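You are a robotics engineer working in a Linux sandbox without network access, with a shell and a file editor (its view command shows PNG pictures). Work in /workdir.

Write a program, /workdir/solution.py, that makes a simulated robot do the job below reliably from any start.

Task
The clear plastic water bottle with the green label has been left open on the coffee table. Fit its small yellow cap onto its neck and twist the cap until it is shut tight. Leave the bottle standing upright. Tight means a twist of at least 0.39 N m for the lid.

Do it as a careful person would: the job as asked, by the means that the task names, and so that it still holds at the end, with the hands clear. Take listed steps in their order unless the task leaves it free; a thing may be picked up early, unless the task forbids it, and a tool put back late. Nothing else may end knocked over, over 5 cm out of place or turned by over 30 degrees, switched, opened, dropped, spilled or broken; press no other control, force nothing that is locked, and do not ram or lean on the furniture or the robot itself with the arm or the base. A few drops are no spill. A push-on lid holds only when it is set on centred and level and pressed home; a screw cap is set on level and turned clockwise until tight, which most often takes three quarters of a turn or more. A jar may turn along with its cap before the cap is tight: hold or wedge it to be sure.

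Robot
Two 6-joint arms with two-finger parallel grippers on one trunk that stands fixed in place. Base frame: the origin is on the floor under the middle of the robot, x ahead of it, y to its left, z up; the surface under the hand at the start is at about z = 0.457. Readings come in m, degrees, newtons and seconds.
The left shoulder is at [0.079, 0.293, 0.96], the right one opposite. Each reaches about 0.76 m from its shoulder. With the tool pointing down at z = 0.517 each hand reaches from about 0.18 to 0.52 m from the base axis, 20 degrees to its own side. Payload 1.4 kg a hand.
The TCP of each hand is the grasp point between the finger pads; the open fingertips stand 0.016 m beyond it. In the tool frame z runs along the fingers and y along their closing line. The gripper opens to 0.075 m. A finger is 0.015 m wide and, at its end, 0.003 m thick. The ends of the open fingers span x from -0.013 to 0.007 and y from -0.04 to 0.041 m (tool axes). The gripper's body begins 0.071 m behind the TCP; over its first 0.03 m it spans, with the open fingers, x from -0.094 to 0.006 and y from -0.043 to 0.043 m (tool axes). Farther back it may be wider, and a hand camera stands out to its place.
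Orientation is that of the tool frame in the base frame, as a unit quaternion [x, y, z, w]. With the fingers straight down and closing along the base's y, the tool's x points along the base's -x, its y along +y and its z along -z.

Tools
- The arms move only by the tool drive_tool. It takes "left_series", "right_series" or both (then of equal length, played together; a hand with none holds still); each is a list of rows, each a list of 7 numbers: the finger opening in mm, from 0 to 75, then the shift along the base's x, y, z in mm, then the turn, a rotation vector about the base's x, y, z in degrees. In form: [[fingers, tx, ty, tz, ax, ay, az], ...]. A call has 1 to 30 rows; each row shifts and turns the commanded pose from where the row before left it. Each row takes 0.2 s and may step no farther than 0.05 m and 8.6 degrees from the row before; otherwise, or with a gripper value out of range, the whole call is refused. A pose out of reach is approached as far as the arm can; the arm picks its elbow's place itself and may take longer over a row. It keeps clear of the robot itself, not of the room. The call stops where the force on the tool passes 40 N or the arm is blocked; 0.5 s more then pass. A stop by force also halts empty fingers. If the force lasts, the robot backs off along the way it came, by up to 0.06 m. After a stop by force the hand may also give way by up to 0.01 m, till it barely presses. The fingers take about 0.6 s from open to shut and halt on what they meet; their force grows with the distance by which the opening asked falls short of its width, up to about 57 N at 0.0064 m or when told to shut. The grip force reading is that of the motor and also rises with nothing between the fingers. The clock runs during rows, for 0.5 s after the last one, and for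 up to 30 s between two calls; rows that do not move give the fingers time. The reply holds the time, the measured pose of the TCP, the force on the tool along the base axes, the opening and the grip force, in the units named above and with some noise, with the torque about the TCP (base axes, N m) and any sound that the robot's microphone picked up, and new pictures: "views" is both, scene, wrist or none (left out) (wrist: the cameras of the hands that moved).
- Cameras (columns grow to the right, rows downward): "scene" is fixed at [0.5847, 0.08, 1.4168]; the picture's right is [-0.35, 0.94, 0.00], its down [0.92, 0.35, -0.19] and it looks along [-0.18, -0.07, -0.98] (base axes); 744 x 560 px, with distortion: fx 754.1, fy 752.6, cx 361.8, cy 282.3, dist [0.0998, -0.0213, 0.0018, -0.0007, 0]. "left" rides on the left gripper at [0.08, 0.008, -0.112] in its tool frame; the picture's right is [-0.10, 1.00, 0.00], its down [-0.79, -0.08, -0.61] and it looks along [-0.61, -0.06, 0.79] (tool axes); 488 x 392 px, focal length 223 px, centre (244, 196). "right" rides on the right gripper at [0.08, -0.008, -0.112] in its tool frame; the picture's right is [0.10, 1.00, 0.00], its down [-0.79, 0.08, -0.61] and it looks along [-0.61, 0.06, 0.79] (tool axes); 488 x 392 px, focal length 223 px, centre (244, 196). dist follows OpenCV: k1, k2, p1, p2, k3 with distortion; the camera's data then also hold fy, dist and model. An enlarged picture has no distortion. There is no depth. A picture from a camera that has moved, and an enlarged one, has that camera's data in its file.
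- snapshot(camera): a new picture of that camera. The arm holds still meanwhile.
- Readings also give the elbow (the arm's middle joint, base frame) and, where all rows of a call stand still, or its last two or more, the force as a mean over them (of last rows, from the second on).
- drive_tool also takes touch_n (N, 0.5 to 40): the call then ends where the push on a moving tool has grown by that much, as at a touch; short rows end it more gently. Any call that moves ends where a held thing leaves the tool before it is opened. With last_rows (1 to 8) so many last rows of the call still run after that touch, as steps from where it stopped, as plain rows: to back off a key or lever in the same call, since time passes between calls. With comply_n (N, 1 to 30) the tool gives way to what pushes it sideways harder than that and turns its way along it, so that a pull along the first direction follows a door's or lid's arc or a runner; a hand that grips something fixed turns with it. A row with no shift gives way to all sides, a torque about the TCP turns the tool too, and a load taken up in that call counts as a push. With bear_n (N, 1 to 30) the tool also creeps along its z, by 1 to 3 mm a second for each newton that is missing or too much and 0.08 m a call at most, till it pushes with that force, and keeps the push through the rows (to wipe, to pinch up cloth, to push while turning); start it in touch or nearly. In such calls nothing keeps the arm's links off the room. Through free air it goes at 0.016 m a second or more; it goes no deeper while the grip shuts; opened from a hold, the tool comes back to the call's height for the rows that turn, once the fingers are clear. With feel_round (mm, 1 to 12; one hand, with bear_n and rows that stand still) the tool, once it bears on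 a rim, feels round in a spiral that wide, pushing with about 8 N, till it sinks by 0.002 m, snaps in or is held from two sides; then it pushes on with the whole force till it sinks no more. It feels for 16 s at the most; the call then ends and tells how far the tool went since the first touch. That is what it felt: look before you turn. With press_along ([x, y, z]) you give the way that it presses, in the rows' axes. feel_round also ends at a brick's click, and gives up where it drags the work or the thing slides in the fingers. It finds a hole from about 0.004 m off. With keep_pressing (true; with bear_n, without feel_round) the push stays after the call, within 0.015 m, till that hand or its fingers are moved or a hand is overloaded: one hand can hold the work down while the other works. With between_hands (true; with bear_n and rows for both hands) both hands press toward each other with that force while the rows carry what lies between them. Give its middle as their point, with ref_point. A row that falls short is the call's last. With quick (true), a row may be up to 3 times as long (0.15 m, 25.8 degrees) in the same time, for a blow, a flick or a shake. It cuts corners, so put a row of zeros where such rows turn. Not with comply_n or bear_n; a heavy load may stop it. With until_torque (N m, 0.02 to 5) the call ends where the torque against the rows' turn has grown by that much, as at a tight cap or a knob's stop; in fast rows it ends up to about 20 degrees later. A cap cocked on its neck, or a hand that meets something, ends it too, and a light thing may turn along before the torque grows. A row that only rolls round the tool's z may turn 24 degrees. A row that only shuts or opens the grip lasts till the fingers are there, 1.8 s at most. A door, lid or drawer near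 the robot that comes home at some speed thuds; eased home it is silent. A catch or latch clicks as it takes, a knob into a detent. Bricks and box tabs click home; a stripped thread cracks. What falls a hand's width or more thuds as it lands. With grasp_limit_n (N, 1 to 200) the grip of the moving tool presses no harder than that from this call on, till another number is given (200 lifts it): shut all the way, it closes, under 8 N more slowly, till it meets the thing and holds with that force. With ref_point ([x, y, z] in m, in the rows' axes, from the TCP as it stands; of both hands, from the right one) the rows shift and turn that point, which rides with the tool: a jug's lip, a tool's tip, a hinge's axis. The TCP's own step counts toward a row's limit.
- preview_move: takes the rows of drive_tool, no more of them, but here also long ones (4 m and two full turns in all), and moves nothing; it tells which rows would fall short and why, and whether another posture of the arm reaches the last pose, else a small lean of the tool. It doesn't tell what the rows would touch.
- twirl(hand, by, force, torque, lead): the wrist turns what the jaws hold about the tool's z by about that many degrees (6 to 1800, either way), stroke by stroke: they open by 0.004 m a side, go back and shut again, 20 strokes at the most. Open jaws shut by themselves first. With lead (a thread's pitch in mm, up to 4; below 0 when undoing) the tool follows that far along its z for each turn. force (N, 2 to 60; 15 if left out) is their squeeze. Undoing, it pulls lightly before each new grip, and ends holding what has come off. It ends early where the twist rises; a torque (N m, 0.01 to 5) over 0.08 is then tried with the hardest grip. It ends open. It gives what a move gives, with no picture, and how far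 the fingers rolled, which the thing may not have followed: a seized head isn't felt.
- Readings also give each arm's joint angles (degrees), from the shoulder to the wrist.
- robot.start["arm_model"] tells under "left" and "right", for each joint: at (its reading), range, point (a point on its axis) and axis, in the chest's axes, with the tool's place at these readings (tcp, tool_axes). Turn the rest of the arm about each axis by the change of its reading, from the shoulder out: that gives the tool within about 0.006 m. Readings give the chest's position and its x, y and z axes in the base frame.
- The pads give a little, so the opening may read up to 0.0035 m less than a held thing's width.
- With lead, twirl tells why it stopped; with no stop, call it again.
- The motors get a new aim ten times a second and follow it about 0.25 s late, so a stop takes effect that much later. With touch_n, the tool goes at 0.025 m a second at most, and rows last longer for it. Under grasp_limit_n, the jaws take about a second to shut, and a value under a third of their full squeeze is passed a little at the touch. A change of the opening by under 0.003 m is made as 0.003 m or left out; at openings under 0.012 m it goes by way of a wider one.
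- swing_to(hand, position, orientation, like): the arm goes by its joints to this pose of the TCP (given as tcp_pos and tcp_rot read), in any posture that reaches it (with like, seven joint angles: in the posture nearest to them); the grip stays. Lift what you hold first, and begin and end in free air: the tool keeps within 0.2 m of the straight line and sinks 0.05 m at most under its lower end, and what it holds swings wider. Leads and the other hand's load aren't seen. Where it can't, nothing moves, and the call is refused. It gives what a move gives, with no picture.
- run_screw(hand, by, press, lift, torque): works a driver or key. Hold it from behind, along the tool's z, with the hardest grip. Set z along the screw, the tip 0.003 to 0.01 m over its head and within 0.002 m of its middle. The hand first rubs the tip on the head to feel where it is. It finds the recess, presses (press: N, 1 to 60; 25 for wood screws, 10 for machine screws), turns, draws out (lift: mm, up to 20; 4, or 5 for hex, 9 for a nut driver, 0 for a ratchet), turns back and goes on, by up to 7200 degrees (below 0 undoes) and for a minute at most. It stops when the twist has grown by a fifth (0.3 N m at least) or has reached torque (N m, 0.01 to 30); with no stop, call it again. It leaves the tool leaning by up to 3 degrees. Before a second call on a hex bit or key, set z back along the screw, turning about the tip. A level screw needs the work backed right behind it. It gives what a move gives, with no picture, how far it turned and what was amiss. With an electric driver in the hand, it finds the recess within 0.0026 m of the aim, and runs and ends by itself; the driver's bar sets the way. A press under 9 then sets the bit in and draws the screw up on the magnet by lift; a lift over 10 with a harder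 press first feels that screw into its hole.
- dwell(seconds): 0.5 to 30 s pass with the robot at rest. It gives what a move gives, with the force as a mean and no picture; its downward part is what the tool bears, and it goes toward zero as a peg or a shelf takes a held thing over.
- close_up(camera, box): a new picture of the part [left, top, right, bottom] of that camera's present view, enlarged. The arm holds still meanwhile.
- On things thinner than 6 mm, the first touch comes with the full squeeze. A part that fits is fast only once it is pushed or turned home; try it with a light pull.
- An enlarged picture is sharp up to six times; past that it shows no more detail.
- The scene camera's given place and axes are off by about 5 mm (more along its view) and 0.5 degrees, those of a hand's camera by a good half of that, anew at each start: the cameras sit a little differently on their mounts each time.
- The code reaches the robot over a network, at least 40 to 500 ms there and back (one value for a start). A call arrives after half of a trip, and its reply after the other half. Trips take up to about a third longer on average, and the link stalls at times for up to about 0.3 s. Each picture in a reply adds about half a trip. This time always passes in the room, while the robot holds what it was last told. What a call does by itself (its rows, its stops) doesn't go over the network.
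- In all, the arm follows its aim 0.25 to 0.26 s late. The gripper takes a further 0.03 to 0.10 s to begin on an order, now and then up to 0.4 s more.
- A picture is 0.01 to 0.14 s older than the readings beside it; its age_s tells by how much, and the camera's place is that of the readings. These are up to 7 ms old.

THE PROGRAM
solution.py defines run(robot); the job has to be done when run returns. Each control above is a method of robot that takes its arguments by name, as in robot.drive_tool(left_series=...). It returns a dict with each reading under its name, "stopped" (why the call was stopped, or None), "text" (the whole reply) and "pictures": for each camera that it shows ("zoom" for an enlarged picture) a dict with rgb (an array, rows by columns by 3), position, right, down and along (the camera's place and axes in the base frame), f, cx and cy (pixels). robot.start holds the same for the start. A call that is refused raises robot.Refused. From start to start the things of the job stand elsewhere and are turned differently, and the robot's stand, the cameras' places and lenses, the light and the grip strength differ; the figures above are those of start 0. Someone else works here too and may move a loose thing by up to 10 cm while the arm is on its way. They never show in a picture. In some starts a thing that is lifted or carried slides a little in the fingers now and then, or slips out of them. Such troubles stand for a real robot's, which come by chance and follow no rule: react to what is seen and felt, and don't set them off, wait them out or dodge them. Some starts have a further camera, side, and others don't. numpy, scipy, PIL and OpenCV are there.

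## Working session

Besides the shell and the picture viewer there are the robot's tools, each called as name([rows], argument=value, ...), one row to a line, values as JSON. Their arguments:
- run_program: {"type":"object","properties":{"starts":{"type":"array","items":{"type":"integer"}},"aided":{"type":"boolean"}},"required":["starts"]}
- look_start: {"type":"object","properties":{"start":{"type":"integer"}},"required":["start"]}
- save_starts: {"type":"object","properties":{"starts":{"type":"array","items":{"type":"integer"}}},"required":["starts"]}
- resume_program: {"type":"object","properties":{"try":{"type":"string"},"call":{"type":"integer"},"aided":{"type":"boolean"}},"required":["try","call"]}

Start 0 reads:
time: 0.0
left_tcp_pos: [0.3504, 0.1852, 0.8181]
left_tcp_rot: [0.0, 1.0, 0.003, 0.004]
left_ft_force: [0.6, -0.4, 0.1]
left_moment: [0.03, 0.03, 0.0]
left_width: 0.0749
left_grip_force: 0.0
left_joint angles: [19.1, 27.1, 0.0, 109.4, 43.2, 90.4, 19.2]
left_elbow: [0.192, 0.254, 1.195]
right_tcp_pos: [0.3274, -0.0606, 0.9095]
right_tcp_rot: [-0.002, 1.0, 0.005, 0.0]
right_ft_force: [-0.9, -0.3, 0.3]
right_moment: [0.04, -0.02, -0.01]
right_width: 0.0749
right_grip_force: 0.1
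right_joint angles: [37.4, 27.8, 0.0, 86.0, 65.9, 89.5, 37.2]
right_elbow: [0.174, -0.2131, 1.1941]
chest position: [-0.0, -0.0, 0.9601]
chest axes: [[1.0, 0.0002, 0.0], [-0.0002, 1.0, 0.0], [0.0, 0.0, 1.0]]
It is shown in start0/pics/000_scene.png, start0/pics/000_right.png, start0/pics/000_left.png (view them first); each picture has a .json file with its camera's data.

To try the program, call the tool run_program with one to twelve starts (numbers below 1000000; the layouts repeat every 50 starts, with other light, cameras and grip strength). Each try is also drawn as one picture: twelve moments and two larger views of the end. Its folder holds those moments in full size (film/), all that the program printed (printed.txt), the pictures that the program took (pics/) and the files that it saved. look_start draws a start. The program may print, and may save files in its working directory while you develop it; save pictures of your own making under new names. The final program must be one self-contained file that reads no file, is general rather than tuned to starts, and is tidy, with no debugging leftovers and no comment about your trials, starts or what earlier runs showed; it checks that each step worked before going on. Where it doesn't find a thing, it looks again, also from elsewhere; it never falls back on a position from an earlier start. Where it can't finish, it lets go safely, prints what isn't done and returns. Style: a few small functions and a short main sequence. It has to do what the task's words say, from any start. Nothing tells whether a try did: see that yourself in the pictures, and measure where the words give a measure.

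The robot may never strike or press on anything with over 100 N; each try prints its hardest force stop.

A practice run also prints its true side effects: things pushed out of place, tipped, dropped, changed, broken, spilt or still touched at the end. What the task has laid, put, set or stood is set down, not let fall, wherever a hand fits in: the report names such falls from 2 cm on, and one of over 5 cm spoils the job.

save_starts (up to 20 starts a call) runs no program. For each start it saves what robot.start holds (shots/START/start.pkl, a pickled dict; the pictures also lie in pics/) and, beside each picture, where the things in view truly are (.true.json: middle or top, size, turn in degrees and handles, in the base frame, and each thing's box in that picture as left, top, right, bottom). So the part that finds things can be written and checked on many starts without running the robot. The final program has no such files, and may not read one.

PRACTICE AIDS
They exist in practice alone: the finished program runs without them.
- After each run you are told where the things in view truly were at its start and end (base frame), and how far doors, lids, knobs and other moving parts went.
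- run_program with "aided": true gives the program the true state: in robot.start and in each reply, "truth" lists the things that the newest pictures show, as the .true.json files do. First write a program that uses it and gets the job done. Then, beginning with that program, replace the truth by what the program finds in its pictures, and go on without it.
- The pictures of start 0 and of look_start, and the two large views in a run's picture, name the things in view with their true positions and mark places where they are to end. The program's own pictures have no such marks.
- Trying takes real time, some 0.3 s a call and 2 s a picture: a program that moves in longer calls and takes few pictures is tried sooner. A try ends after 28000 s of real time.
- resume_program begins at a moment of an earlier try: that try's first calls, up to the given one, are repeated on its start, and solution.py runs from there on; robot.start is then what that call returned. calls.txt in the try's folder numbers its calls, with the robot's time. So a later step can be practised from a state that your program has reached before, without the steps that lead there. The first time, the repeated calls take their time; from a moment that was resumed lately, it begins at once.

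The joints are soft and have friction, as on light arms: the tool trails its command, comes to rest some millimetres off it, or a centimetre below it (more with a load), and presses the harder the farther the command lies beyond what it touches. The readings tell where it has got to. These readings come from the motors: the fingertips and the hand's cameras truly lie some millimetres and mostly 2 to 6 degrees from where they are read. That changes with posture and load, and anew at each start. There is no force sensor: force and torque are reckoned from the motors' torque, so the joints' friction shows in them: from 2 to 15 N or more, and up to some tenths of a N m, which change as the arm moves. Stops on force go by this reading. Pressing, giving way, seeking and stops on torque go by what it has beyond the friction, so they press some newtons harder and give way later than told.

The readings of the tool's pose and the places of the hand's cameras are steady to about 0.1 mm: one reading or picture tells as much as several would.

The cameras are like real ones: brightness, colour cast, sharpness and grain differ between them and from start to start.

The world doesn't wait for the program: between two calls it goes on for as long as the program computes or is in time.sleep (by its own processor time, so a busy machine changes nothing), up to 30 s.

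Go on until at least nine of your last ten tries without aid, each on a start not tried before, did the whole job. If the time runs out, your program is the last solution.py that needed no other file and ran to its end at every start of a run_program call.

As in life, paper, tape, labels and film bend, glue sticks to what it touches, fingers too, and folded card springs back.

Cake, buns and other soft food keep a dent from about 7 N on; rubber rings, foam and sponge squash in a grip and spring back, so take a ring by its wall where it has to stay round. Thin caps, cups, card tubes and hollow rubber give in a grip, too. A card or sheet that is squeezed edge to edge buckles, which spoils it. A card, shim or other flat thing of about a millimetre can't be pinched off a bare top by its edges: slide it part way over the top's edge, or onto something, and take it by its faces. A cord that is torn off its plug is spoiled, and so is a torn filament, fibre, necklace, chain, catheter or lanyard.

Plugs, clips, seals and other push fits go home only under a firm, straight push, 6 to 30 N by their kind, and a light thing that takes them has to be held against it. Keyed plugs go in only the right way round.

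```bash
cd /workdir; ls -laR . | head -50; cat start0/pics/*.json; nproc; free -g; python3 -c "import cv2, scipy, numpy; print(cv2.__version__, scipy.__version__, numpy.__version__)"; pip list 2>/dev/null
```

```text
.:
total 16
drwxr-xr-x  4 agent agent 4096 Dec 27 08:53 .
drwxr-xr-x 22 root  root  4096 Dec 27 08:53 ..
drwxr-xr-x  2 agent agent 4096 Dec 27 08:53 pics
drwxr-xr-x  3 agent agent 4096 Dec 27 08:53 start0

./pics:
total 8
drwxr-xr-x 2 agent agent 4096 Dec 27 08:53 .
drwxr-xr-x 4 agent agent 4096 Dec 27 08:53 ..

./start0:
total 12
drwxr-xr-x 3 agent agent 4096 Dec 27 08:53 .
drwxr-xr-x 4 agent agent 4096 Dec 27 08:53 ..
drwxr-xr-x 2 agent agent 4096 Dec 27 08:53 pics

./start0/pics:
total 1132
drwxr-xr-x 2 agent agent   4096 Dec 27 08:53 .
drwxr-xr-x 3 agent agent   4096 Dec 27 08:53 ..
-rw-r--r-- 1 agent agent    194 Jan  1  1970 000_left.json
-rw-r--r-- 1 agent agent 289257 Jan  1  1970 000_left.png
-rw-r--r-- 1 agent agent    198 Jan  1  1970 000_right.json
-rw-r--r-- 1 agent agent 287129 Jan  1  1970 000_right.png
-rw-r--r-- 1 agent agent    275 Jan  1  1970 000_scene.json
-rw-r--r-- 1 agent agent 554667 Jan  1  1970 000_scene.png
{"position": [0.269, 0.1926, 0.929], "right": [0.0969, 0.9953, 0.0062], "down": [0.7822, -0.08, 0.6179], "along": [0.6154, -0.055, -0.7862], "f": 223.0, "cx": 244.0, "cy": 196.0, "age_s": 0.039}{"position": [0.2476, -0.0696, 1.0211], "right": [-0.1002, 0.9949, 0.0101], "down": [0.7868, 0.0731, 0.6129], "along": [0.609, 0.0694, -0.7902], "f": 223.0, "cx": 244.0, "cy": 196.0, "age_s": 0.026}{"position": [0.5847, 0.08, 1.4168], "right": [-0.3525, 0.9358, 0.0], "down": [0.9181, 0.3459, -0.1934], "along": [-0.1809, -0.0682, -0.9811], "f": 754.1, "cx": 361.8, "cy": 282.3, "fy": 752.6, "dist": [0.0998, -0.0213, 0.0018, -0.0007, 0], "model":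 "radial", "age_s": 0.024}2
               total        used        free      shared  buff/cache   available
Mem:               3           0           3           0           0           3
Swap:              0           0           0
4.12.0 1.16.1 2.3.5
```

View /workdir/start0/pics/000_scene.png

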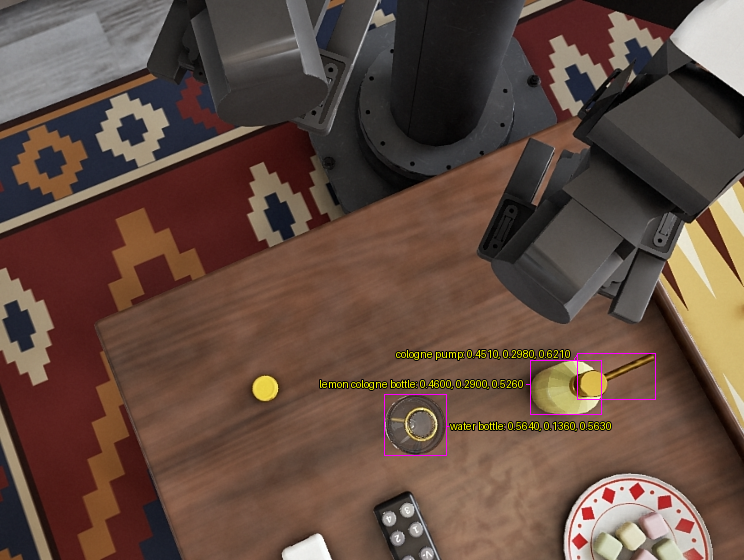

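View /workdir/start0/pics/000_right.png

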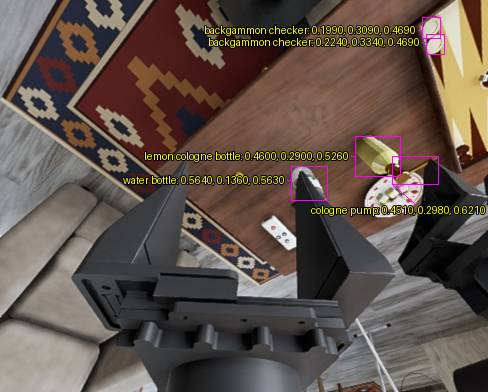

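View /workdir/start0/pics/000_left.png

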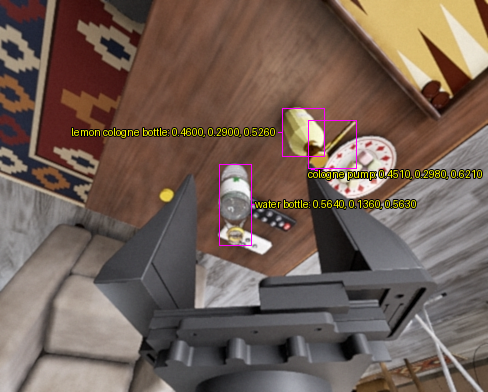

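save_starts(starts=[0,1,2,3,4,5,6,7,8,9,10,11,12,13,14,15,16,17,18,19])

```text
shots/0: start.pkl, pics/000_scene.true.json, pics/000_right.true.json, pics/000_left.true.json
shots/1: start.pkl, pics/000_scene.true.json, pics/000_right.true.json, pics/000_left.true.json, pics/000_side.true.json
shots/2: start.pkl, pics/000_scene.true.json, pics/000_right.true.json, pics/000_left.true.json, pics/000_side.true.json
shots/3: start.pkl, pics/000_scene.true.json, pics/000_right.true.json, pics/000_left.true.json, pics/000_side.true.json
shots/4: start.pkl, pics/000_scene.true.json, pics/000_right.true.json, pics/000_left.true.json
shots/5: start.pkl, pics/000_scene.true.json, pics/000_right.true.json, pics/000_left.true.json
shots/6: start.pkl, pics/000_scene.true.json, pics/000_right.true.json, pics/000_left.true.json, pics/000_side.true.json
shots/7: start.pkl, pics/000_scene.true.json, pics/000_right.true.json, pics/000_left.true.json, pics/000_side.true.json
shots/8: start.pkl, pics/000_scene.true.json, pics/000_right.true.json, pics/000_left.true.json, pics/000_side.true.json
shots/9: start.pkl, pics/000_scene.true.json, pics/000_right.true.json, pics/000_left.true.json, pics/000_side.true.json
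shots/10: start.pkl, pics/000_scene.true.json, pics/000_right.true.json, pics/000_left.true.json, pics/000_side.true.json
shots/11: start.pkl, pics/000_scene.true.json, pics/000_right.true.json, pics/000_left.true.json, pics/000_side.true.json
shots/12: start.pkl, pics/000_scene.true.json, pics/000_right.true.json, pics/000_left.true.json, pics/000_side.true.json
shots/13: start.pkl, pics/000_scene.true.json, pics/000_right.true.json, pics/000_left.true.json, pics/000_side.true.json
shots/14: start.pkl, pics/000_scene.true.json, pics/000_right.true.json, pics/000_left.true.json, pics/000_side.true.json
shots/15: start.pkl, pics/000_scene.true.json, pics/000_right.true.json, pics/000_left.true.json, pics/000_side.true.json
shots/16: start.pkl, pics/000_scene.true.json, pics/000_right.true.json, pics/000_left.true.json, pics/000_side.true.json
shots/17: start.pkl, pics/000_scene.true.json, pics/000_right.true.json, pics/000_left.true.json, pics/000_side.true.json
shots/18: start.pkl, pics/000_scene.true.json, pics/000_right.true.json, pics/000_left.true.json, pics/000_side.true.json
shots/19: start.pkl, pics/000_scene.true.json, pics/000_right.true.json, pics/000_left.true.json, pics/000_side.true.json
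```

```bash
cd /workdir; ls shots/1 shots/1/pics; cat shots/1/pics/*.true.json; python3 -c "
import pickle
d=pickle.load(open('shots/1/start.pkl','rb'))
for k,v in d.items():
    if k=='pictures':
        for c,p in v.items(): print(c,{a:(b if a!='rgb' else b.shape) for a,b in p.items()})
    else: print(k,':',v)
"
```

```text
shots/1:
pics
start.pkl

shots/1/pics:
000_left.json
000_left.png
000_left.true.json
000_right.json
000_right.png
000_right.true.json
000_scene.json
000_scene.png
000_scene.true.json
000_side.json
000_side.png
000_side.true.json
{"time_s": 0.0, "things": [{"name": "water bottle", "centre": [0.479, 0.114, 0.563], "size": [0.064, 0.064, 0.213], "yaw": -88.0, "tilt": 0, "foot_top_z": [0.457, 0.67], "box": [164, 108, 211, 174]}, {"name": "cologne pump", "centre": [0.416, 0.333, 0.621], "handles": [[0.424, 0.325, 0.629]], "moves": "slides", "axis": [0.0, 0.0, -1.0], "now": -0.0, "shut_open": [0.0, 0.014], "box": [291, 70, 339, 121]}, {"name": "lemon cologne bottle", "centre": [0.424, 0.325, 0.526], "size": [0.06, 0.06, 0.139], "yaw": -135.0, "tilt": 0, "foot_top_z": [0.457, 0.596], "box": [275, 72, 311, 116]}, {"name": "lid", "centre": [0.552, -0.014, 0.463], "size": [0.032, 0.032, 0.013], "yaw": -135.0, "tilt": 0, "foot_top_z": [0.457, 0.47], "box": [150, 148, 163, 160]}]}{"time_s": 0.0, "things": [{"name": "water bottle", "centre": [0.479, 0.114, 0.563], "size": [0.064, 0.064, 0.213], "yaw": -88.0, "tilt": 0, "foot_top_z": [0.457, 0.67], "box": [344, 117, 424, 191]}, {"name": "cologne pump", "centre": [0.416, 0.333, 0.621], "handles": [[0.424, 0.325, 0.629]], "moves": "slides", "axis": [0.0, 0.0, -1.0], "now": -0.0, "shut_open": [0.0, 0.014]}, {"name": "lemon cologne bottle", "centre": [0.424, 0.325, 0.526], "size": [0.06, 0.06, 0.139], "yaw": -135.0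, "tilt": 0, "foot_top_z": [0.457, 0.596], "box": [454, 93, 488, 135]}, {"name": "lid", "centre": [0.552, -0.014, 0.463], "size": [0.032, 0.032, 0.013], "yaw": -135.0, "tilt": 0, "foot_top_z": [0.457, 0.47], "box": [289, 153, 303, 166]}]}{"time_s": 0.0, "things": [{"name": "water bottle", "centre": [0.479, 0.114, 0.563], "size": [0.064, 0.064, 0.213], "yaw": -88.0, "tilt": 0, "foot_top_z": [0.457, 0.67], "box": [333, 288, 356, 333]}, {"name": "cologne pump", "centre": [0.416, 0.333, 0.621], "handles": [[0.424, 0.325, 0.629]], "moves": "slides", "axis": [0.0, 0.0, -1.0], "now": -0.0, "shut_open": [0.0, 0.014], "box": [241, 305, 270, 326]}, {"name": "lemon cologne bottle", "centre": [0.424, 0.325, 0.526], "size": [0.06, 0.06, 0.139], "yaw": -135.0, "tilt": 0, "foot_top_z": [0.457, 0.596], "box": [259, 311, 287, 342]}, {"name": "lid", "centre": [0.552, -0.014, 0.463], "size": [0.032, 0.032, 0.013], "yaw": -135.0, "tilt": 0, "foot_top_z": [0.457, 0.47], "box": [383, 302, 393, 312]}]}{"time_s": 0.0, "things": [{"name": "water bottle", "centre": [0.479, 0.114, 0.563], "size": [0.064, 0.064, 0.213], "yaw": -88.0, "tilt": 0, "foot_top_z": [0.457, 0.67], "box": [251, 201, 288, 235]}, {"name": "cologne pump", "centre": [0.416, 0.333, 0.621], "handles": [[0.424, 0.325, 0.629]], "moves": "slides", "axis": [0.0, 0.0, -1.0], "now": -0.0, "shut_open": [0.0, 0.014]}, {"name": "lemon cologne bottle", "centre": [0.424, 0.325, 0.526], "size": [0.06, 0.06, 0.139], "yaw": -135.0, "tilt": 0, "foot_top_z": [0.457, 0.596]}, {"name": "lid", "centre": [0.552, -0.014, 0.463], "size": [0.032, 0.032, 0.013], "yaw": -135.0, "tilt": 0, "foot_top_z": [0.457, 0.47], "box": [215, 167, 230, 182]}]}stopped : None
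text : time: 0.0
left_tcp_pos: [0.3833, 0.2528, 0.8721]
left_tcp_rot: [0.0, 1.0, 0.003, 0.002]
left_ft_force: [0.1, 0.7, 0.0]
left_moment: [0.02, 0.04, -0.02]
left_width: 0.075
left_grip_force: 0.1
left_joint angles: [7.5, 25.2, 0.0, 98.6, 56.0, 90.3, 7.5]
left_elbow: [0.1911, 0.2829, 1.199]
right_tcp_pos: [0.3735, -0.1287, 0.8374]
right_tcp_rot: [-0.001, 1.0, 0.005, 0.003]
right_ft_force: [-0.4, -0.9, 0.8]
right_moment: [0.0, 0.06, 0.01]
right_width: 0.075
right_grip_force: 0.1
right_joint angles: [25.4, 33.2, 0.0, 94.7, 51.6, 89.6, 25.4]
right_elbow: [0.2081, -0.2292, 1.1811]
chest position: [-0.0, -0.0, 0.9599]
chest axes: [[1.0, 0.0, 0.0], [0.0, 1.0, 0.0], [0.0, 0.0, 1.0]]
head pan, tilt: [6.5, 58.7]
time : 0.0
left_tcp_pos : [0.3833, 0.2528, 0.8721]
left_tcp_rot : [0.0, 1.0, 0.003, 0.002]
left_ft_force : [0.1, 0.7, 0.0]
left_moment : [0.02, 0.04, -0.02]
left_width : 0.075
left_grip_force : 0.1
left_joint angles : [7.5, 25.2, 0.0, 98.6, 56.0, 90.3, 7.5]
left_elbow : [0.1911, 0.2829, 1.199]
right_tcp_pos : [0.3735, -0.1287, 0.8374]
right_tcp_rot : [-0.001, 1.0, 0.005, 0.003]
right_ft_force : [-0.4, -0.9, 0.8]
right_moment : [0.0, 0.06, 0.01]
right_width : 0.075
right_grip_force : 0.1
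right_joint angles : [25.4, 33.2, 0.0, 94.7, 51.6, 89.6, 25.4]
right_elbow : [0.2081, -0.2292, 1.1811]
chest position : [-0.0, -0.0, 0.9599]
chest axes : [[1.0, 0.0, 0.0], [0.0, 1.0, 0.0], [0.0, 0.0, 1.0]]
head pan, tilt : [6.5, 58.7]
scene {'position': array([0.0235, 0.0079, 1.4881]), 'right': array([ 0.1136, -0.9935,  0.    ]), 'down': array([-0.8489, -0.0971, -0.5195]), 'along': array([ 0.5161,  0.059 , -0.8545]), 'f': 350.2, 'cx': 361.8, 'cy': 282.3, 'fy': 349.5, 'dist': array([ 0.0998, -0.0213,  0.0018, -0.0007,  0.    ]), 'model': 'radial', 'age_s': 0.086, 'rgb': (560, 744, 3)}
right {'position': array([ 0.2929, -0.1377,  0.9485]), 'right': array([-0.099 ,  0.995 ,  0.0077]), 'down': array([0.7841, 0.0732, 0.6162]), 'along': array([ 0.6127,  0.0671, -0.7875]), 'f': 223.0, 'cx': 244.0, 'cy': 196.0, 'age_s': 0.092, 'rgb': (392, 488, 3)}
left {'position': array([0.3034, 0.2601, 0.9834]), 'right': array([0.0977, 0.9952, 0.0032]), 'down': array([ 0.7844, -0.079 ,  0.6152]), 'along': array([ 0.6125, -0.0576, -0.7884]), 'f': 223.0, 'cx': 244.0, 'cy': 196.0, 'age_s': 0.095, 'rgb': (392, 488, 3)}
side {'position': array([0.4156, 0.1531, 1.4203]), 'right': array([-0.944 ,  0.3299,  0.    ]), 'down': array([ 0.3271,  0.9359, -0.131 ]), 'along': array([-0.0432, -0.1236, -0.9914]), 'f': 447.9, 'cx': 307.7, 'cy': 168.7, 'fy': 447.3, 'dist': array([ 0.0077,  0.0027, -0.0009, -0.0003,  0.    ]), 'model': 'radial', 'age_s': 0.114, 'rgb': (336, 600, 3)}
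arm_model : {'left': {'at': [7.46, 25.2, 0.0, 98.59, 56.01, 90.28, 7.46], 'range': [[-148.0, 173.0], [-88.0, 118.0], [0.0, 0.0], [2.0, 175.0], [-88.0, 88.0], [2.0, 178.0], [-118.0, 118.0]], 'point': [[0.06, 0.3, -0.0409], [0.0798, 0.2974, 0.0], [0.0798, 0.2974, 0.0], [0.1913, 0.2828, 0.2389], [0.4263, 0.252, 0.1525], [0.4657, 0.2469, 0.0786], [0.4267, 0.2522, 0.0432]], 'axis': [[0.0, 0.0, -1.0], [0.1298, 0.9915, 0.0], [0.0, 0.0, 0.0], [0.1298, 0.9915, 0.0], [0.1298, 0.9915, 0.0], [0.9915, -0.1298, 0.0035], [-0.0042, -0.0045, 1.0]], 'slides': [False, False, False, False, False, False, False], 'tcp': [0.3832, 0.2528, -0.088], 'tool_axes': [[-1.0, -0.0001, -0.0042], [-0.0001, 1.0, 0.0045], [0.0042, 0.0045, -1.0]]}, 'right': {'at': [25.44, 33.17, 0.0, 94.72, 51.62, 89.6, 25.35], 'range': [[-148.0, 173.0], [-88.0, 118.0], [0.0, 0.0], [2.0, 175.0], [-88.0, 88.0], [2.0, 178.0], [-118.0, 118.0]], 'point': [[0.06, -0.3, -0.0409], [0.078, -0.2914, 0.0], [0.078, -0.2914, 0.0], [0.2085, -0.2293, 0.221], [0.4164, -0.1304, 0.1178], [0.4526, -0.1132, 0.0442], [0.4171, -0.1298, 0.0086]], 'axis': [[0.0, 0.0, 1.0], [-0.4296, 0.903, 0.0], [0.0, 0.0, 0.0], [-0.4296, 0.903, 0.0], [-0.4296, 0.903, 0.0], [-0.903, -0.4296, -0.0085], [0.0047, 0.01, -0.9999]], 'slides': [False, False, False, False, False, False, False], 'tcp': [0.3737, -0.1286, -0.1226], 'tool_axes': [[-1.0, -0.0015, -0.0047], [-0.0016, 1.0, 0.01], [0.0047, 0.01, -0.9999]]}}
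```

save_starts(starts=[20,21,22,23,24,25,26,27,28,29])

```text
shots/20: start.pkl, pics/000_scene.true.json, pics/000_right.true.json, pics/000_left.true.json, pics/000_side.true.json
shots/21: start.pkl, pics/000_scene.true.json, pics/000_right.true.json, pics/000_left.true.json, pics/000_side.true.json
shots/22: start.pkl, pics/000_scene.true.json, pics/000_right.true.json, pics/000_left.true.json, pics/000_side.true.json
shots/23: start.pkl, pics/000_scene.true.json, pics/000_right.true.json, pics/000_left.true.json, pics/000_side.true.json
shots/24: start.pkl, pics/000_scene.true.json, pics/000_right.true.json, pics/000_left.true.json, pics/000_side.true.json
shots/25: start.pkl, pics/000_scene.true.json, pics/000_right.true.json, pics/000_left.true.json, pics/000_side.true.json
shots/26: start.pkl, pics/000_scene.true.json, pics/000_right.true.json, pics/000_left.true.json, pics/000_side.true.json
shots/27: start.pkl, pics/000_scene.true.json, pics/000_right.true.json, pics/000_left.true.json
shots/28: start.pkl, pics/000_scene.true.json, pics/000_right.true.json, pics/000_left.true.json, pics/000_side.true.json
shots/29: start.pkl, pics/000_scene.true.json, pics/000_right.true.json, pics/000_left.true.json, pics/000_side.true.json
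```

```bash
cd /workdir; cat > survey.py <<'E'
import pickle, json, glob, numpy as np, cv2, sys
ims=[]
for s in range(30):
    d=pickle.load(open(f'shots/{s}/start.pkl','rb'))
    th={}
    for f in glob.glob(f'shots/{s}/pics/*.true.json'):
        for t in json.load(open(f))['things']: th[t['name']]=t
    b=th.get('water bottle'); l=th.get('lid')
    p=d['pictures']['scene']
    print(s,'B',b['centre'],b['size'],b['foot_top_z'],'L',l and l['centre'],l and l['size'],l and l['tilt'],'cam',p['position'],p['f'],p['rgb'].shape, 'side' in d['pictures'] and d['pictures']['side']['position'], [k for k in th if k not in('lid','water bottle')])
    print('     ',d['left_tcp_pos'],d['right_tcp_pos'],d['chest position'], d.get('head pan, tilt'))
    im=cv2.resize(p['rgb'],(496,373)); cv2.putText(im,str(s),(5,25),0,1,(0,255,0),2); ims.append(im)
for k in range(3):
    sub=ims[k*12:(k+1)*12]
    while len(sub)<12: sub.append(np.zeros_like(ims[0]))
    cv2.imwrite(f'm{k}.png',np.vstack([np.hstack(sub[i*4:i*4+4]) for i in range(3)])[...,::-1])
E
python3 survey.py
```

```text
0 B [0.564, 0.136, 0.563] [0.064, 0.064, 0.213] [0.457, 0.67] L None None None cam [0.5847 0.08   1.4168] 754.1 (560, 744, 3) False ['cologne pump', 'lemon cologne bottle', 'backgammon checker']
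      [0.3504, 0.1852, 0.8181] [0.3274, -0.0606, 0.9095] [-0.0, -0.0, 0.9601] None
1 B [0.479, 0.114, 0.563] [0.064, 0.064, 0.213] [0.457, 0.67] L [0.552, -0.014, 0.463] [0.032, 0.032, 0.013] 0 cam [0.0235 0.0079 1.4881] 350.2 (560, 744, 3) [0.4156 0.1531 1.4203] ['cologne pump', 'lemon cologne bottle']
      [0.3833, 0.2528, 0.8721] [0.3735, -0.1287, 0.8374] [-0.0, -0.0, 0.9599] [6.5, 58.7]
2 B [0.503, 0.125, 0.563] [0.064, 0.064, 0.213] [0.457, 0.67] L [0.516, -0.049, 0.463] [0.032, 0.032, 0.013] 0 cam [ 0.0111 -0.0028  1.4768] 307.3 (560, 744, 3) [ 1.6209 -0.2471  1.4757] ['cologne pump', 'lemon cologne bottle', 'turkish delight']
      [0.3919, 0.2851, 0.8737] [0.3797, -0.1052, 0.8183] [-0.0001, -0.0001, 0.9597] [-2.7, 68.8]
3 B [0.593, 0.05, 0.563] [0.064, 0.064, 0.213] [0.457, 0.67] L [0.587, -0.049, 0.463] [0.032, 0.032, 0.013] 0 cam [0.0088 0.0229 1.4785] 265.3 (560, 744, 3) [0.608  0.0136 1.3979] ['cologne pump', 'lemon cologne bottle', 'television remote channel three key', 'television remote channel one key', 'television remote channel four key', 'television remote channel two key', 'television remote softer key', 'backgammon checker', 'turkish delight', 'television remote last channel key', 'television remote louder key', 'television remote']
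      [0.4259, 0.169, 0.8054] [0.4131, -0.1563, 0.8355] [0.0, -0.0001, 0.9601] [22.6, 67.1]
4 B [0.452, 0.05, 0.563] [0.064, 0.064, 0.213] [0.457, 0.67] L None None None cam [0.4975 0.0045 1.4327] 754.1 (560, 744, 3) False ['cologne pump', 'lemon cologne bottle', 'television remote channel three key', 'television remote channel one key', 'television remote channel four key', 'television remote channel two key', 'television remote softer key', 'turkish delight', 'television remote last channel key', 'television remote louder key', 'television remote']
      [0.429, 0.2365, 0.8363] [0.3941, -0.1817, 0.8824] [0.0, 0.0, 0.96] None
5 B [0.576, 0.066, 0.563] [0.064, 0.064, 0.213] [0.457, 0.67] L [0.516, -0.049, 0.463] [0.032, 0.032, 0.013] 0 cam [0.5897 0.0289 1.4089] 754.1 (560, 744, 3) False ['cologne pump', 'lemon cologne bottle', 'television remote channel three key', 'television remote channel one key', 'television remote channel four key', 'backgammon checker', 'television remote channel two key', 'television remote softer key', 'turkish delight']
      [0.3496, 0.1872, 0.8197] [0.4196, -0.2015, 0.8412] [0.0002, -0.0002, 0.9601] None
6 B [0.26, -0.047, 0.563] [0.064, 0.064, 0.213] [0.457, 0.67] L [0.481, -0.085, 0.463] [0.032, 0.032, 0.013] 0 cam [ 0.1295 -0.0974  1.4819] 496.3 (560, 744, 3) [ 0.6656 -0.3714  1.3425] ['cologne pump', 'lemon cologne bottle', 'television remote channel three key', 'television remote channel four key', 'television remote channel one key', 'television remote channel two key', 'television remote softer key', 'television remote last channel key', 'television remote louder key', 'television remote', 'television remote next channel key', 'television remote mute key', 'air conditioner remote power key', 'turkish delight']
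      [0.3845, 0.093, 0.8148] [0.4208, -0.2974, 0.8339] [-0.0001, 0.0001, 0.9599] None
7 B [0.484, 0.142, 0.563] [0.064, 0.064, 0.213] [0.457, 0.67] L None None None cam [0.2143 0.1734 1.4242] 754.1 (560, 744, 3) [ 1.1571 -0.2009  1.4613] ['cologne pump', 'lemon cologne bottle']
      [0.4161, 0.3043, 0.8935] [0.3769, -0.1091, 0.8919] [0.0, 0.0001, 0.9599] None
8 B [0.287, 0.003, 0.563] [0.064, 0.064, 0.213] [0.457, 0.67] L [0.516, -0.049, 0.463] [0.032, 0.032, 0.013] 0 cam [0.1262 0.1369 1.4465] 754.1 (560, 744, 3) [ 0.1163 -0.5015  1.276 ] ['cologne pump', 'lemon cologne bottle', 'television remote channel three key']
      [0.3813, 0.1041, 0.8658] [0.3628, -0.1555, 0.8774] [0.0, -0.0001, 0.9601] None
9 B [0.325, 0.035, 0.563] [0.064, 0.064, 0.213] [0.457, 0.67] L [0.516, 0.021, 0.463] [0.032, 0.032, 0.013] 0 cam [0.2284 0.1242 1.4551] 754.1 (560, 744, 3) [ 0.1036 -0.5579  1.1515] ['cologne pump', 'lemon cologne bottle', 'television remote channel three key', 'television remote channel four key', 'television remote channel one key']
      [0.3486, 0.1816, 0.8328] [0.3802, -0.1055, 0.8449] [0.0, -0.0, 0.96] None
10 B [0.417, 0.004, 0.563] [0.064, 0.064, 0.213] [0.457, 0.67] L [0.481, -0.085, 0.463] [0.032, 0.032, 0.013] 0 cam [0.1491 0.0953 1.3841] 754.1 (560, 744, 3) [0.8519 0.1585 1.1738] ['cologne pump', 'lemon cologne bottle']
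      [0.376, 0.1239, 0.899] [0.3671, -0.2225, 0.8765] [0.0, -0.0001, 0.9601] None
11 B [0.358, 0.024, 0.563] [0.064, 0.064, 0.213] [0.457, 0.67] L [0.481, -0.014, 0.463] [0.032, 0.032, 0.013] 0 cam [0.1597 0.0195 1.4132] 754.1 (560, 744, 3) [1.1937 0.2708 1.2467] ['cologne pump', 'lemon cologne bottle']
      [0.3668, 0.1499, 0.8854] [0.3717, -0.135, 0.8208] [-0.0, -0.0001, 0.9598] None
12 B [0.398, 0.197, 0.563] [0.064, 0.064, 0.213] [0.457, 0.67] L [0.53, -0.1, 0.463] [0.032, 0.032, 0.013] 0 cam [0.4348 0.1305 1.4643] 754.1 (560, 744, 3) [ 1.345  -1.2196  1.9147] ['cologne pump', 'backgammon checker']
      [0.3426, 0.2472, 0.8322] [0.3817, -0.0967, 0.8343] [0.0001, -0.0001, 0.9599] None
13 B [0.391, 0.12, 0.563] [0.064, 0.064, 0.213] [0.457, 0.67] L [0.48, -0.15, 0.463] [0.032, 0.032, 0.013] 0 cam [0.0171 0.0254 1.486 ] 285.8 (560, 744, 3) [0.3685 0.0932 1.4753] ['cologne pump', 'lemon cologne bottle', 'backgammon checker']
      [0.4123, 0.2187, 0.872] [0.3741, -0.1255, 0.8438] [0.0001, -0.0001, 0.9601] [21.9, 60.4]
14 B [0.47, 0.207, 0.563] [0.064, 0.064, 0.213] [0.457, 0.67] L None None None cam [0.0252 0.0276 1.4954] 292.7 (560, 744, 3) [0.4833 0.221  1.3953] ['cologne pump', 'lemon cologne bottle', 'television remote channel three key', 'television remote channel one key', 'television remote channel four key', 'television remote channel two key', 'television remote softer key']
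      [0.3646, 0.257, 0.8426] [0.2719, -0.016, 0.8961] [-0.0001, -0.0001, 0.96] [21.2, 53.0]
15 B [0.317, 0.058, 0.563] [0.064, 0.064, 0.213] [0.457, 0.67] L [0.481, -0.014, 0.463] [0.032, 0.032, 0.013] 0 cam [ 0.0602 -0.016   1.4054] 754.1 (560, 744, 3) [ 0.8704 -0.1102  1.1349] ['cologne pump', 'lemon cologne bottle', 'television remote channel three key', 'television remote channel four key', 'television remote channel one key']
      [0.344, 0.1953, 0.8636] [0.3827, -0.0932, 0.8611] [-0.0, -0.0, 0.96] None
16 B [0.332, -0.018, 0.563] [0.064, 0.064, 0.213] [0.457, 0.67] L [0.516, -0.049, 0.463] [0.032, 0.032, 0.013] 0 cam [ 0.3374 -0.1103  1.4688] 539.7 (560, 744, 3) [0.9849 0.1318 1.0975] ['cologne pump', 'lemon cologne bottle', 'television remote channel three key', 'television remote channel four key', 'television remote channel one key', 'television remote channel two key', 'television remote softer key', 'television remote last channel key', 'television remote louder key', 'television remote', 'television remote next channel key', 'television remote mute key', 'turkish delight', 'television remote power key']
      [0.4331, 0.1557, 0.8133] [0.4115, -0.2252, 0.8771] [-0.0002, 0.0001, 0.9602] None
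17 B [0.506, 0.016, 0.563] [0.064, 0.064, 0.213] [0.457, 0.67] L [0.516, -0.12, 0.463] [0.032, 0.032, 0.013] 0 cam [ 0.1667 -0.112   1.3633] 754.1 (560, 744, 3) [0.9199 0.2544 1.073 ] ['cologne pump', 'lemon cologne bottle', 'television remote channel three key', 'television remote channel one key', 'television remote channel four key']
      [0.3937, 0.1574, 0.8677] [0.4081, -0.2547, 0.8328] [-0.0002, 0.0, 0.9598] None
18 B [0.356, 0.084, 0.563] [0.064, 0.064, 0.213] [0.457, 0.67] L [0.516, 0.021, 0.463] [0.032, 0.032, 0.013] 0 cam [0.392  0.1356 1.4363] 754.1 (560, 744, 3) [0.775  0.7659 1.3765] ['cologne pump', 'lemon cologne bottle', 'television remote channel three key', 'television remote channel four key', 'television remote channel one key', 'television remote channel two key', 'television remote softer key']
      [0.37, 0.2169, 0.8361] [0.3786, -0.1078, 0.8519] [-0.0, -0.0002, 0.96] None
19 B [0.364, -0.035, 0.563] [0.064, 0.064, 0.213] [0.457, 0.67] L [0.481, -0.085, 0.463] [0.032, 0.032, 0.013] 0 cam [ 0.0061 -0.0236  1.4768] 276.7 (560, 744, 3) [0.2681 0.0031 1.7927] ['cologne pump', 'lemon cologne bottle']
      [0.373, 0.1228, 0.9096] [0.3881, -0.2748, 0.8229] [-0.0, -0.0, 0.9599] [-24.4, 68.8]
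20 B [0.279, -0.013, 0.563] [0.064, 0.064, 0.213] [0.457, 0.67] L [0.481, -0.085, 0.463] [0.032, 0.032, 0.013] 0 cam [0.2305 0.1301 1.4637] 754.1 (560, 744, 3) [ 1.2118 -0.0409  1.3536] ['cologne pump', 'lemon cologne bottle', 'television remote channel three key', 'television remote channel one key', 'television remote channel four key', 'television remote channel two key', 'television remote softer key']
      [0.4045, 0.1357, 0.8811] [0.4158, -0.1858, 0.819] [-0.0001, 0.0, 0.9602] None
21 B [0.45, 0.091, 0.563] [0.064, 0.064, 0.213] [0.457, 0.67] L None None None cam [ 0.259  -0.1081  1.3937] 751.5 (560, 744, 3) [ 0.9196 -0.2607  1.0627] ['cologne pump', 'lemon cologne bottle', 'television remote channel three key', 'television remote channel one key', 'television remote channel four key', 'television remote softer key', 'turkish delight', 'television remote channel two key']
      [0.4243, 0.2272, 0.8687] [0.3668, -0.143, 0.8886] [-0.0001, -0.0, 0.9598] None
22 B [0.369, 0.1, 0.563] [0.064, 0.064, 0.213] [0.457, 0.67] L [0.516, -0.049, 0.463] [0.032, 0.032, 0.013] 0 cam [ 0.152  -0.0245  1.4224] 754.1 (560, 744, 3) [ 0.9434 -0.1427  1.0795] ['cologne pump', 'lemon cologne bottle']
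      [0.3582, 0.1654, 0.8788] [0.3771, -0.115, 0.8165] [-0.0, -0.0001, 0.96] None
23 B [0.351, 0.153, 0.563] [0.064, 0.064, 0.213] [0.457, 0.67] L [0.552, -0.014, 0.463] [0.032, 0.032, 0.013] 0 cam [ 2.5300e-02 -3.0000e-04  1.4895e+00] 361.4 (560, 744, 3) [0.3266 0.2226 1.4538] ['cologne pump', 'lemon cologne bottle']
      [0.3771, 0.3189, 0.8772] [0.3813, -0.0972, 0.8716] [0.0, 0.0002, 0.96] [-0.2, 57.6]
24 B [0.316, 0.002, 0.563] [0.064, 0.064, 0.213] [0.457, 0.67] L [0.516, -0.12, 0.463] [0.032, 0.032, 0.013] 0 cam [0.0053 0.0264 1.4772] 281.6 (560, 744, 3) [ 0.6112 -0.6387  1.023 ] ['cologne pump', 'lemon cologne bottle', 'television remote channel three key', 'television remote channel one key', 'television remote channel four key', 'television remote softer key', 'television remote channel two key', 'turkish delight', 'television remote last channel key', 'television remote louder key', 'television remote']
      [0.4074, 0.1386, 0.8404] [0.3717, -0.2289, 0.8035] [0.0001, -0.0001, 0.96] [27.2, 68.4]
25 B [0.269, 0.069, 0.563] [0.064, 0.064, 0.213] [0.457, 0.67] L [0.516, 0.021, 0.463] [0.032, 0.032, 0.013] 0 cam [0.1296 0.0658 1.4694] 533.6 (560, 744, 3) [0.4079 1.4467 1.2192] ['cologne pump', 'lemon cologne bottle', 'backgammon checker']
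      [0.3215, 0.2278, 0.8448] [0.3813, -0.0981, 0.8411] [-0.0, 0.0, 0.9602] None
26 B [0.372, -0.064, 0.563] [0.064, 0.064, 0.213] [0.457, 0.67] L [0.516, -0.12, 0.463] [0.032, 0.032, 0.013] 0 cam [ 0.2612 -0.1379  1.4524] 754.1 (560, 744, 3) [ 0.8903 -0.3188  1.1697] ['cologne pump', 'lemon cologne bottle', 'television remote channel three key', 'television remote channel one key', 'television remote channel four key', 'television remote channel two key', 'television remote softer key', 'television remote last channel key', 'television remote louder key', 'television remote', 'turkish delight', 'television remote next channel key']
      [0.3856, 0.0916, 0.8297] [0.4042, -0.2968, 0.8938] [-0.0001, 0.0001, 0.9601] None
27 B [0.467, 0.215, 0.563] [0.064, 0.064, 0.213] [0.457, 0.67] L [0.552, -0.014, 0.463] [0.032, 0.032, 0.013] 0 cam [0.478  0.1959 1.4248] 754.1 (560, 744, 3) False ['cologne pump', 'lemon cologne bottle']
      [0.4191, 0.2951, 0.8784] [0.3859, -0.0841, 0.8486] [0.0, 0.0001, 0.96] None
28 B [0.46, -0.071, 0.563] [0.064, 0.064, 0.213] [0.457, 0.67] L [0.552, -0.085, 0.463] [0.032, 0.032, 0.013] 0 cam [ 0.0105 -0.0089  1.4769] 295.2 (560, 744, 3) [ 0.5602 -0.0588  1.7609] ['cologne pump', 'lemon cologne bottle', 'television remote channel three key']
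      [0.3832, 0.0981, 0.8543] [0.4571, -0.2903, 0.815] [-0.0001, 0.0, 0.9601] [-8.9, 68.8]
29 B [0.32, 0.173, 0.563] [0.064, 0.064, 0.213] [0.457, 0.67] L [0.516, -0.049, 0.463] [0.032, 0.032, 0.013] 0 cam [0.0051 0.0273 1.4751] 336.3 (560, 744, 3) [0.3038 0.1551 1.4698] ['cologne pump', 'lemon cologne bottle', 'turkish delight', 'meze plate', 'backgammon checker', 'television remote channel three key', 'television remote channel one key']
      [0.3771, 0.3121, 0.809] [0.3298, -0.0451, 0.8278] [0.0001, 0.0001, 0.9599] [28.2, 68.8]
```

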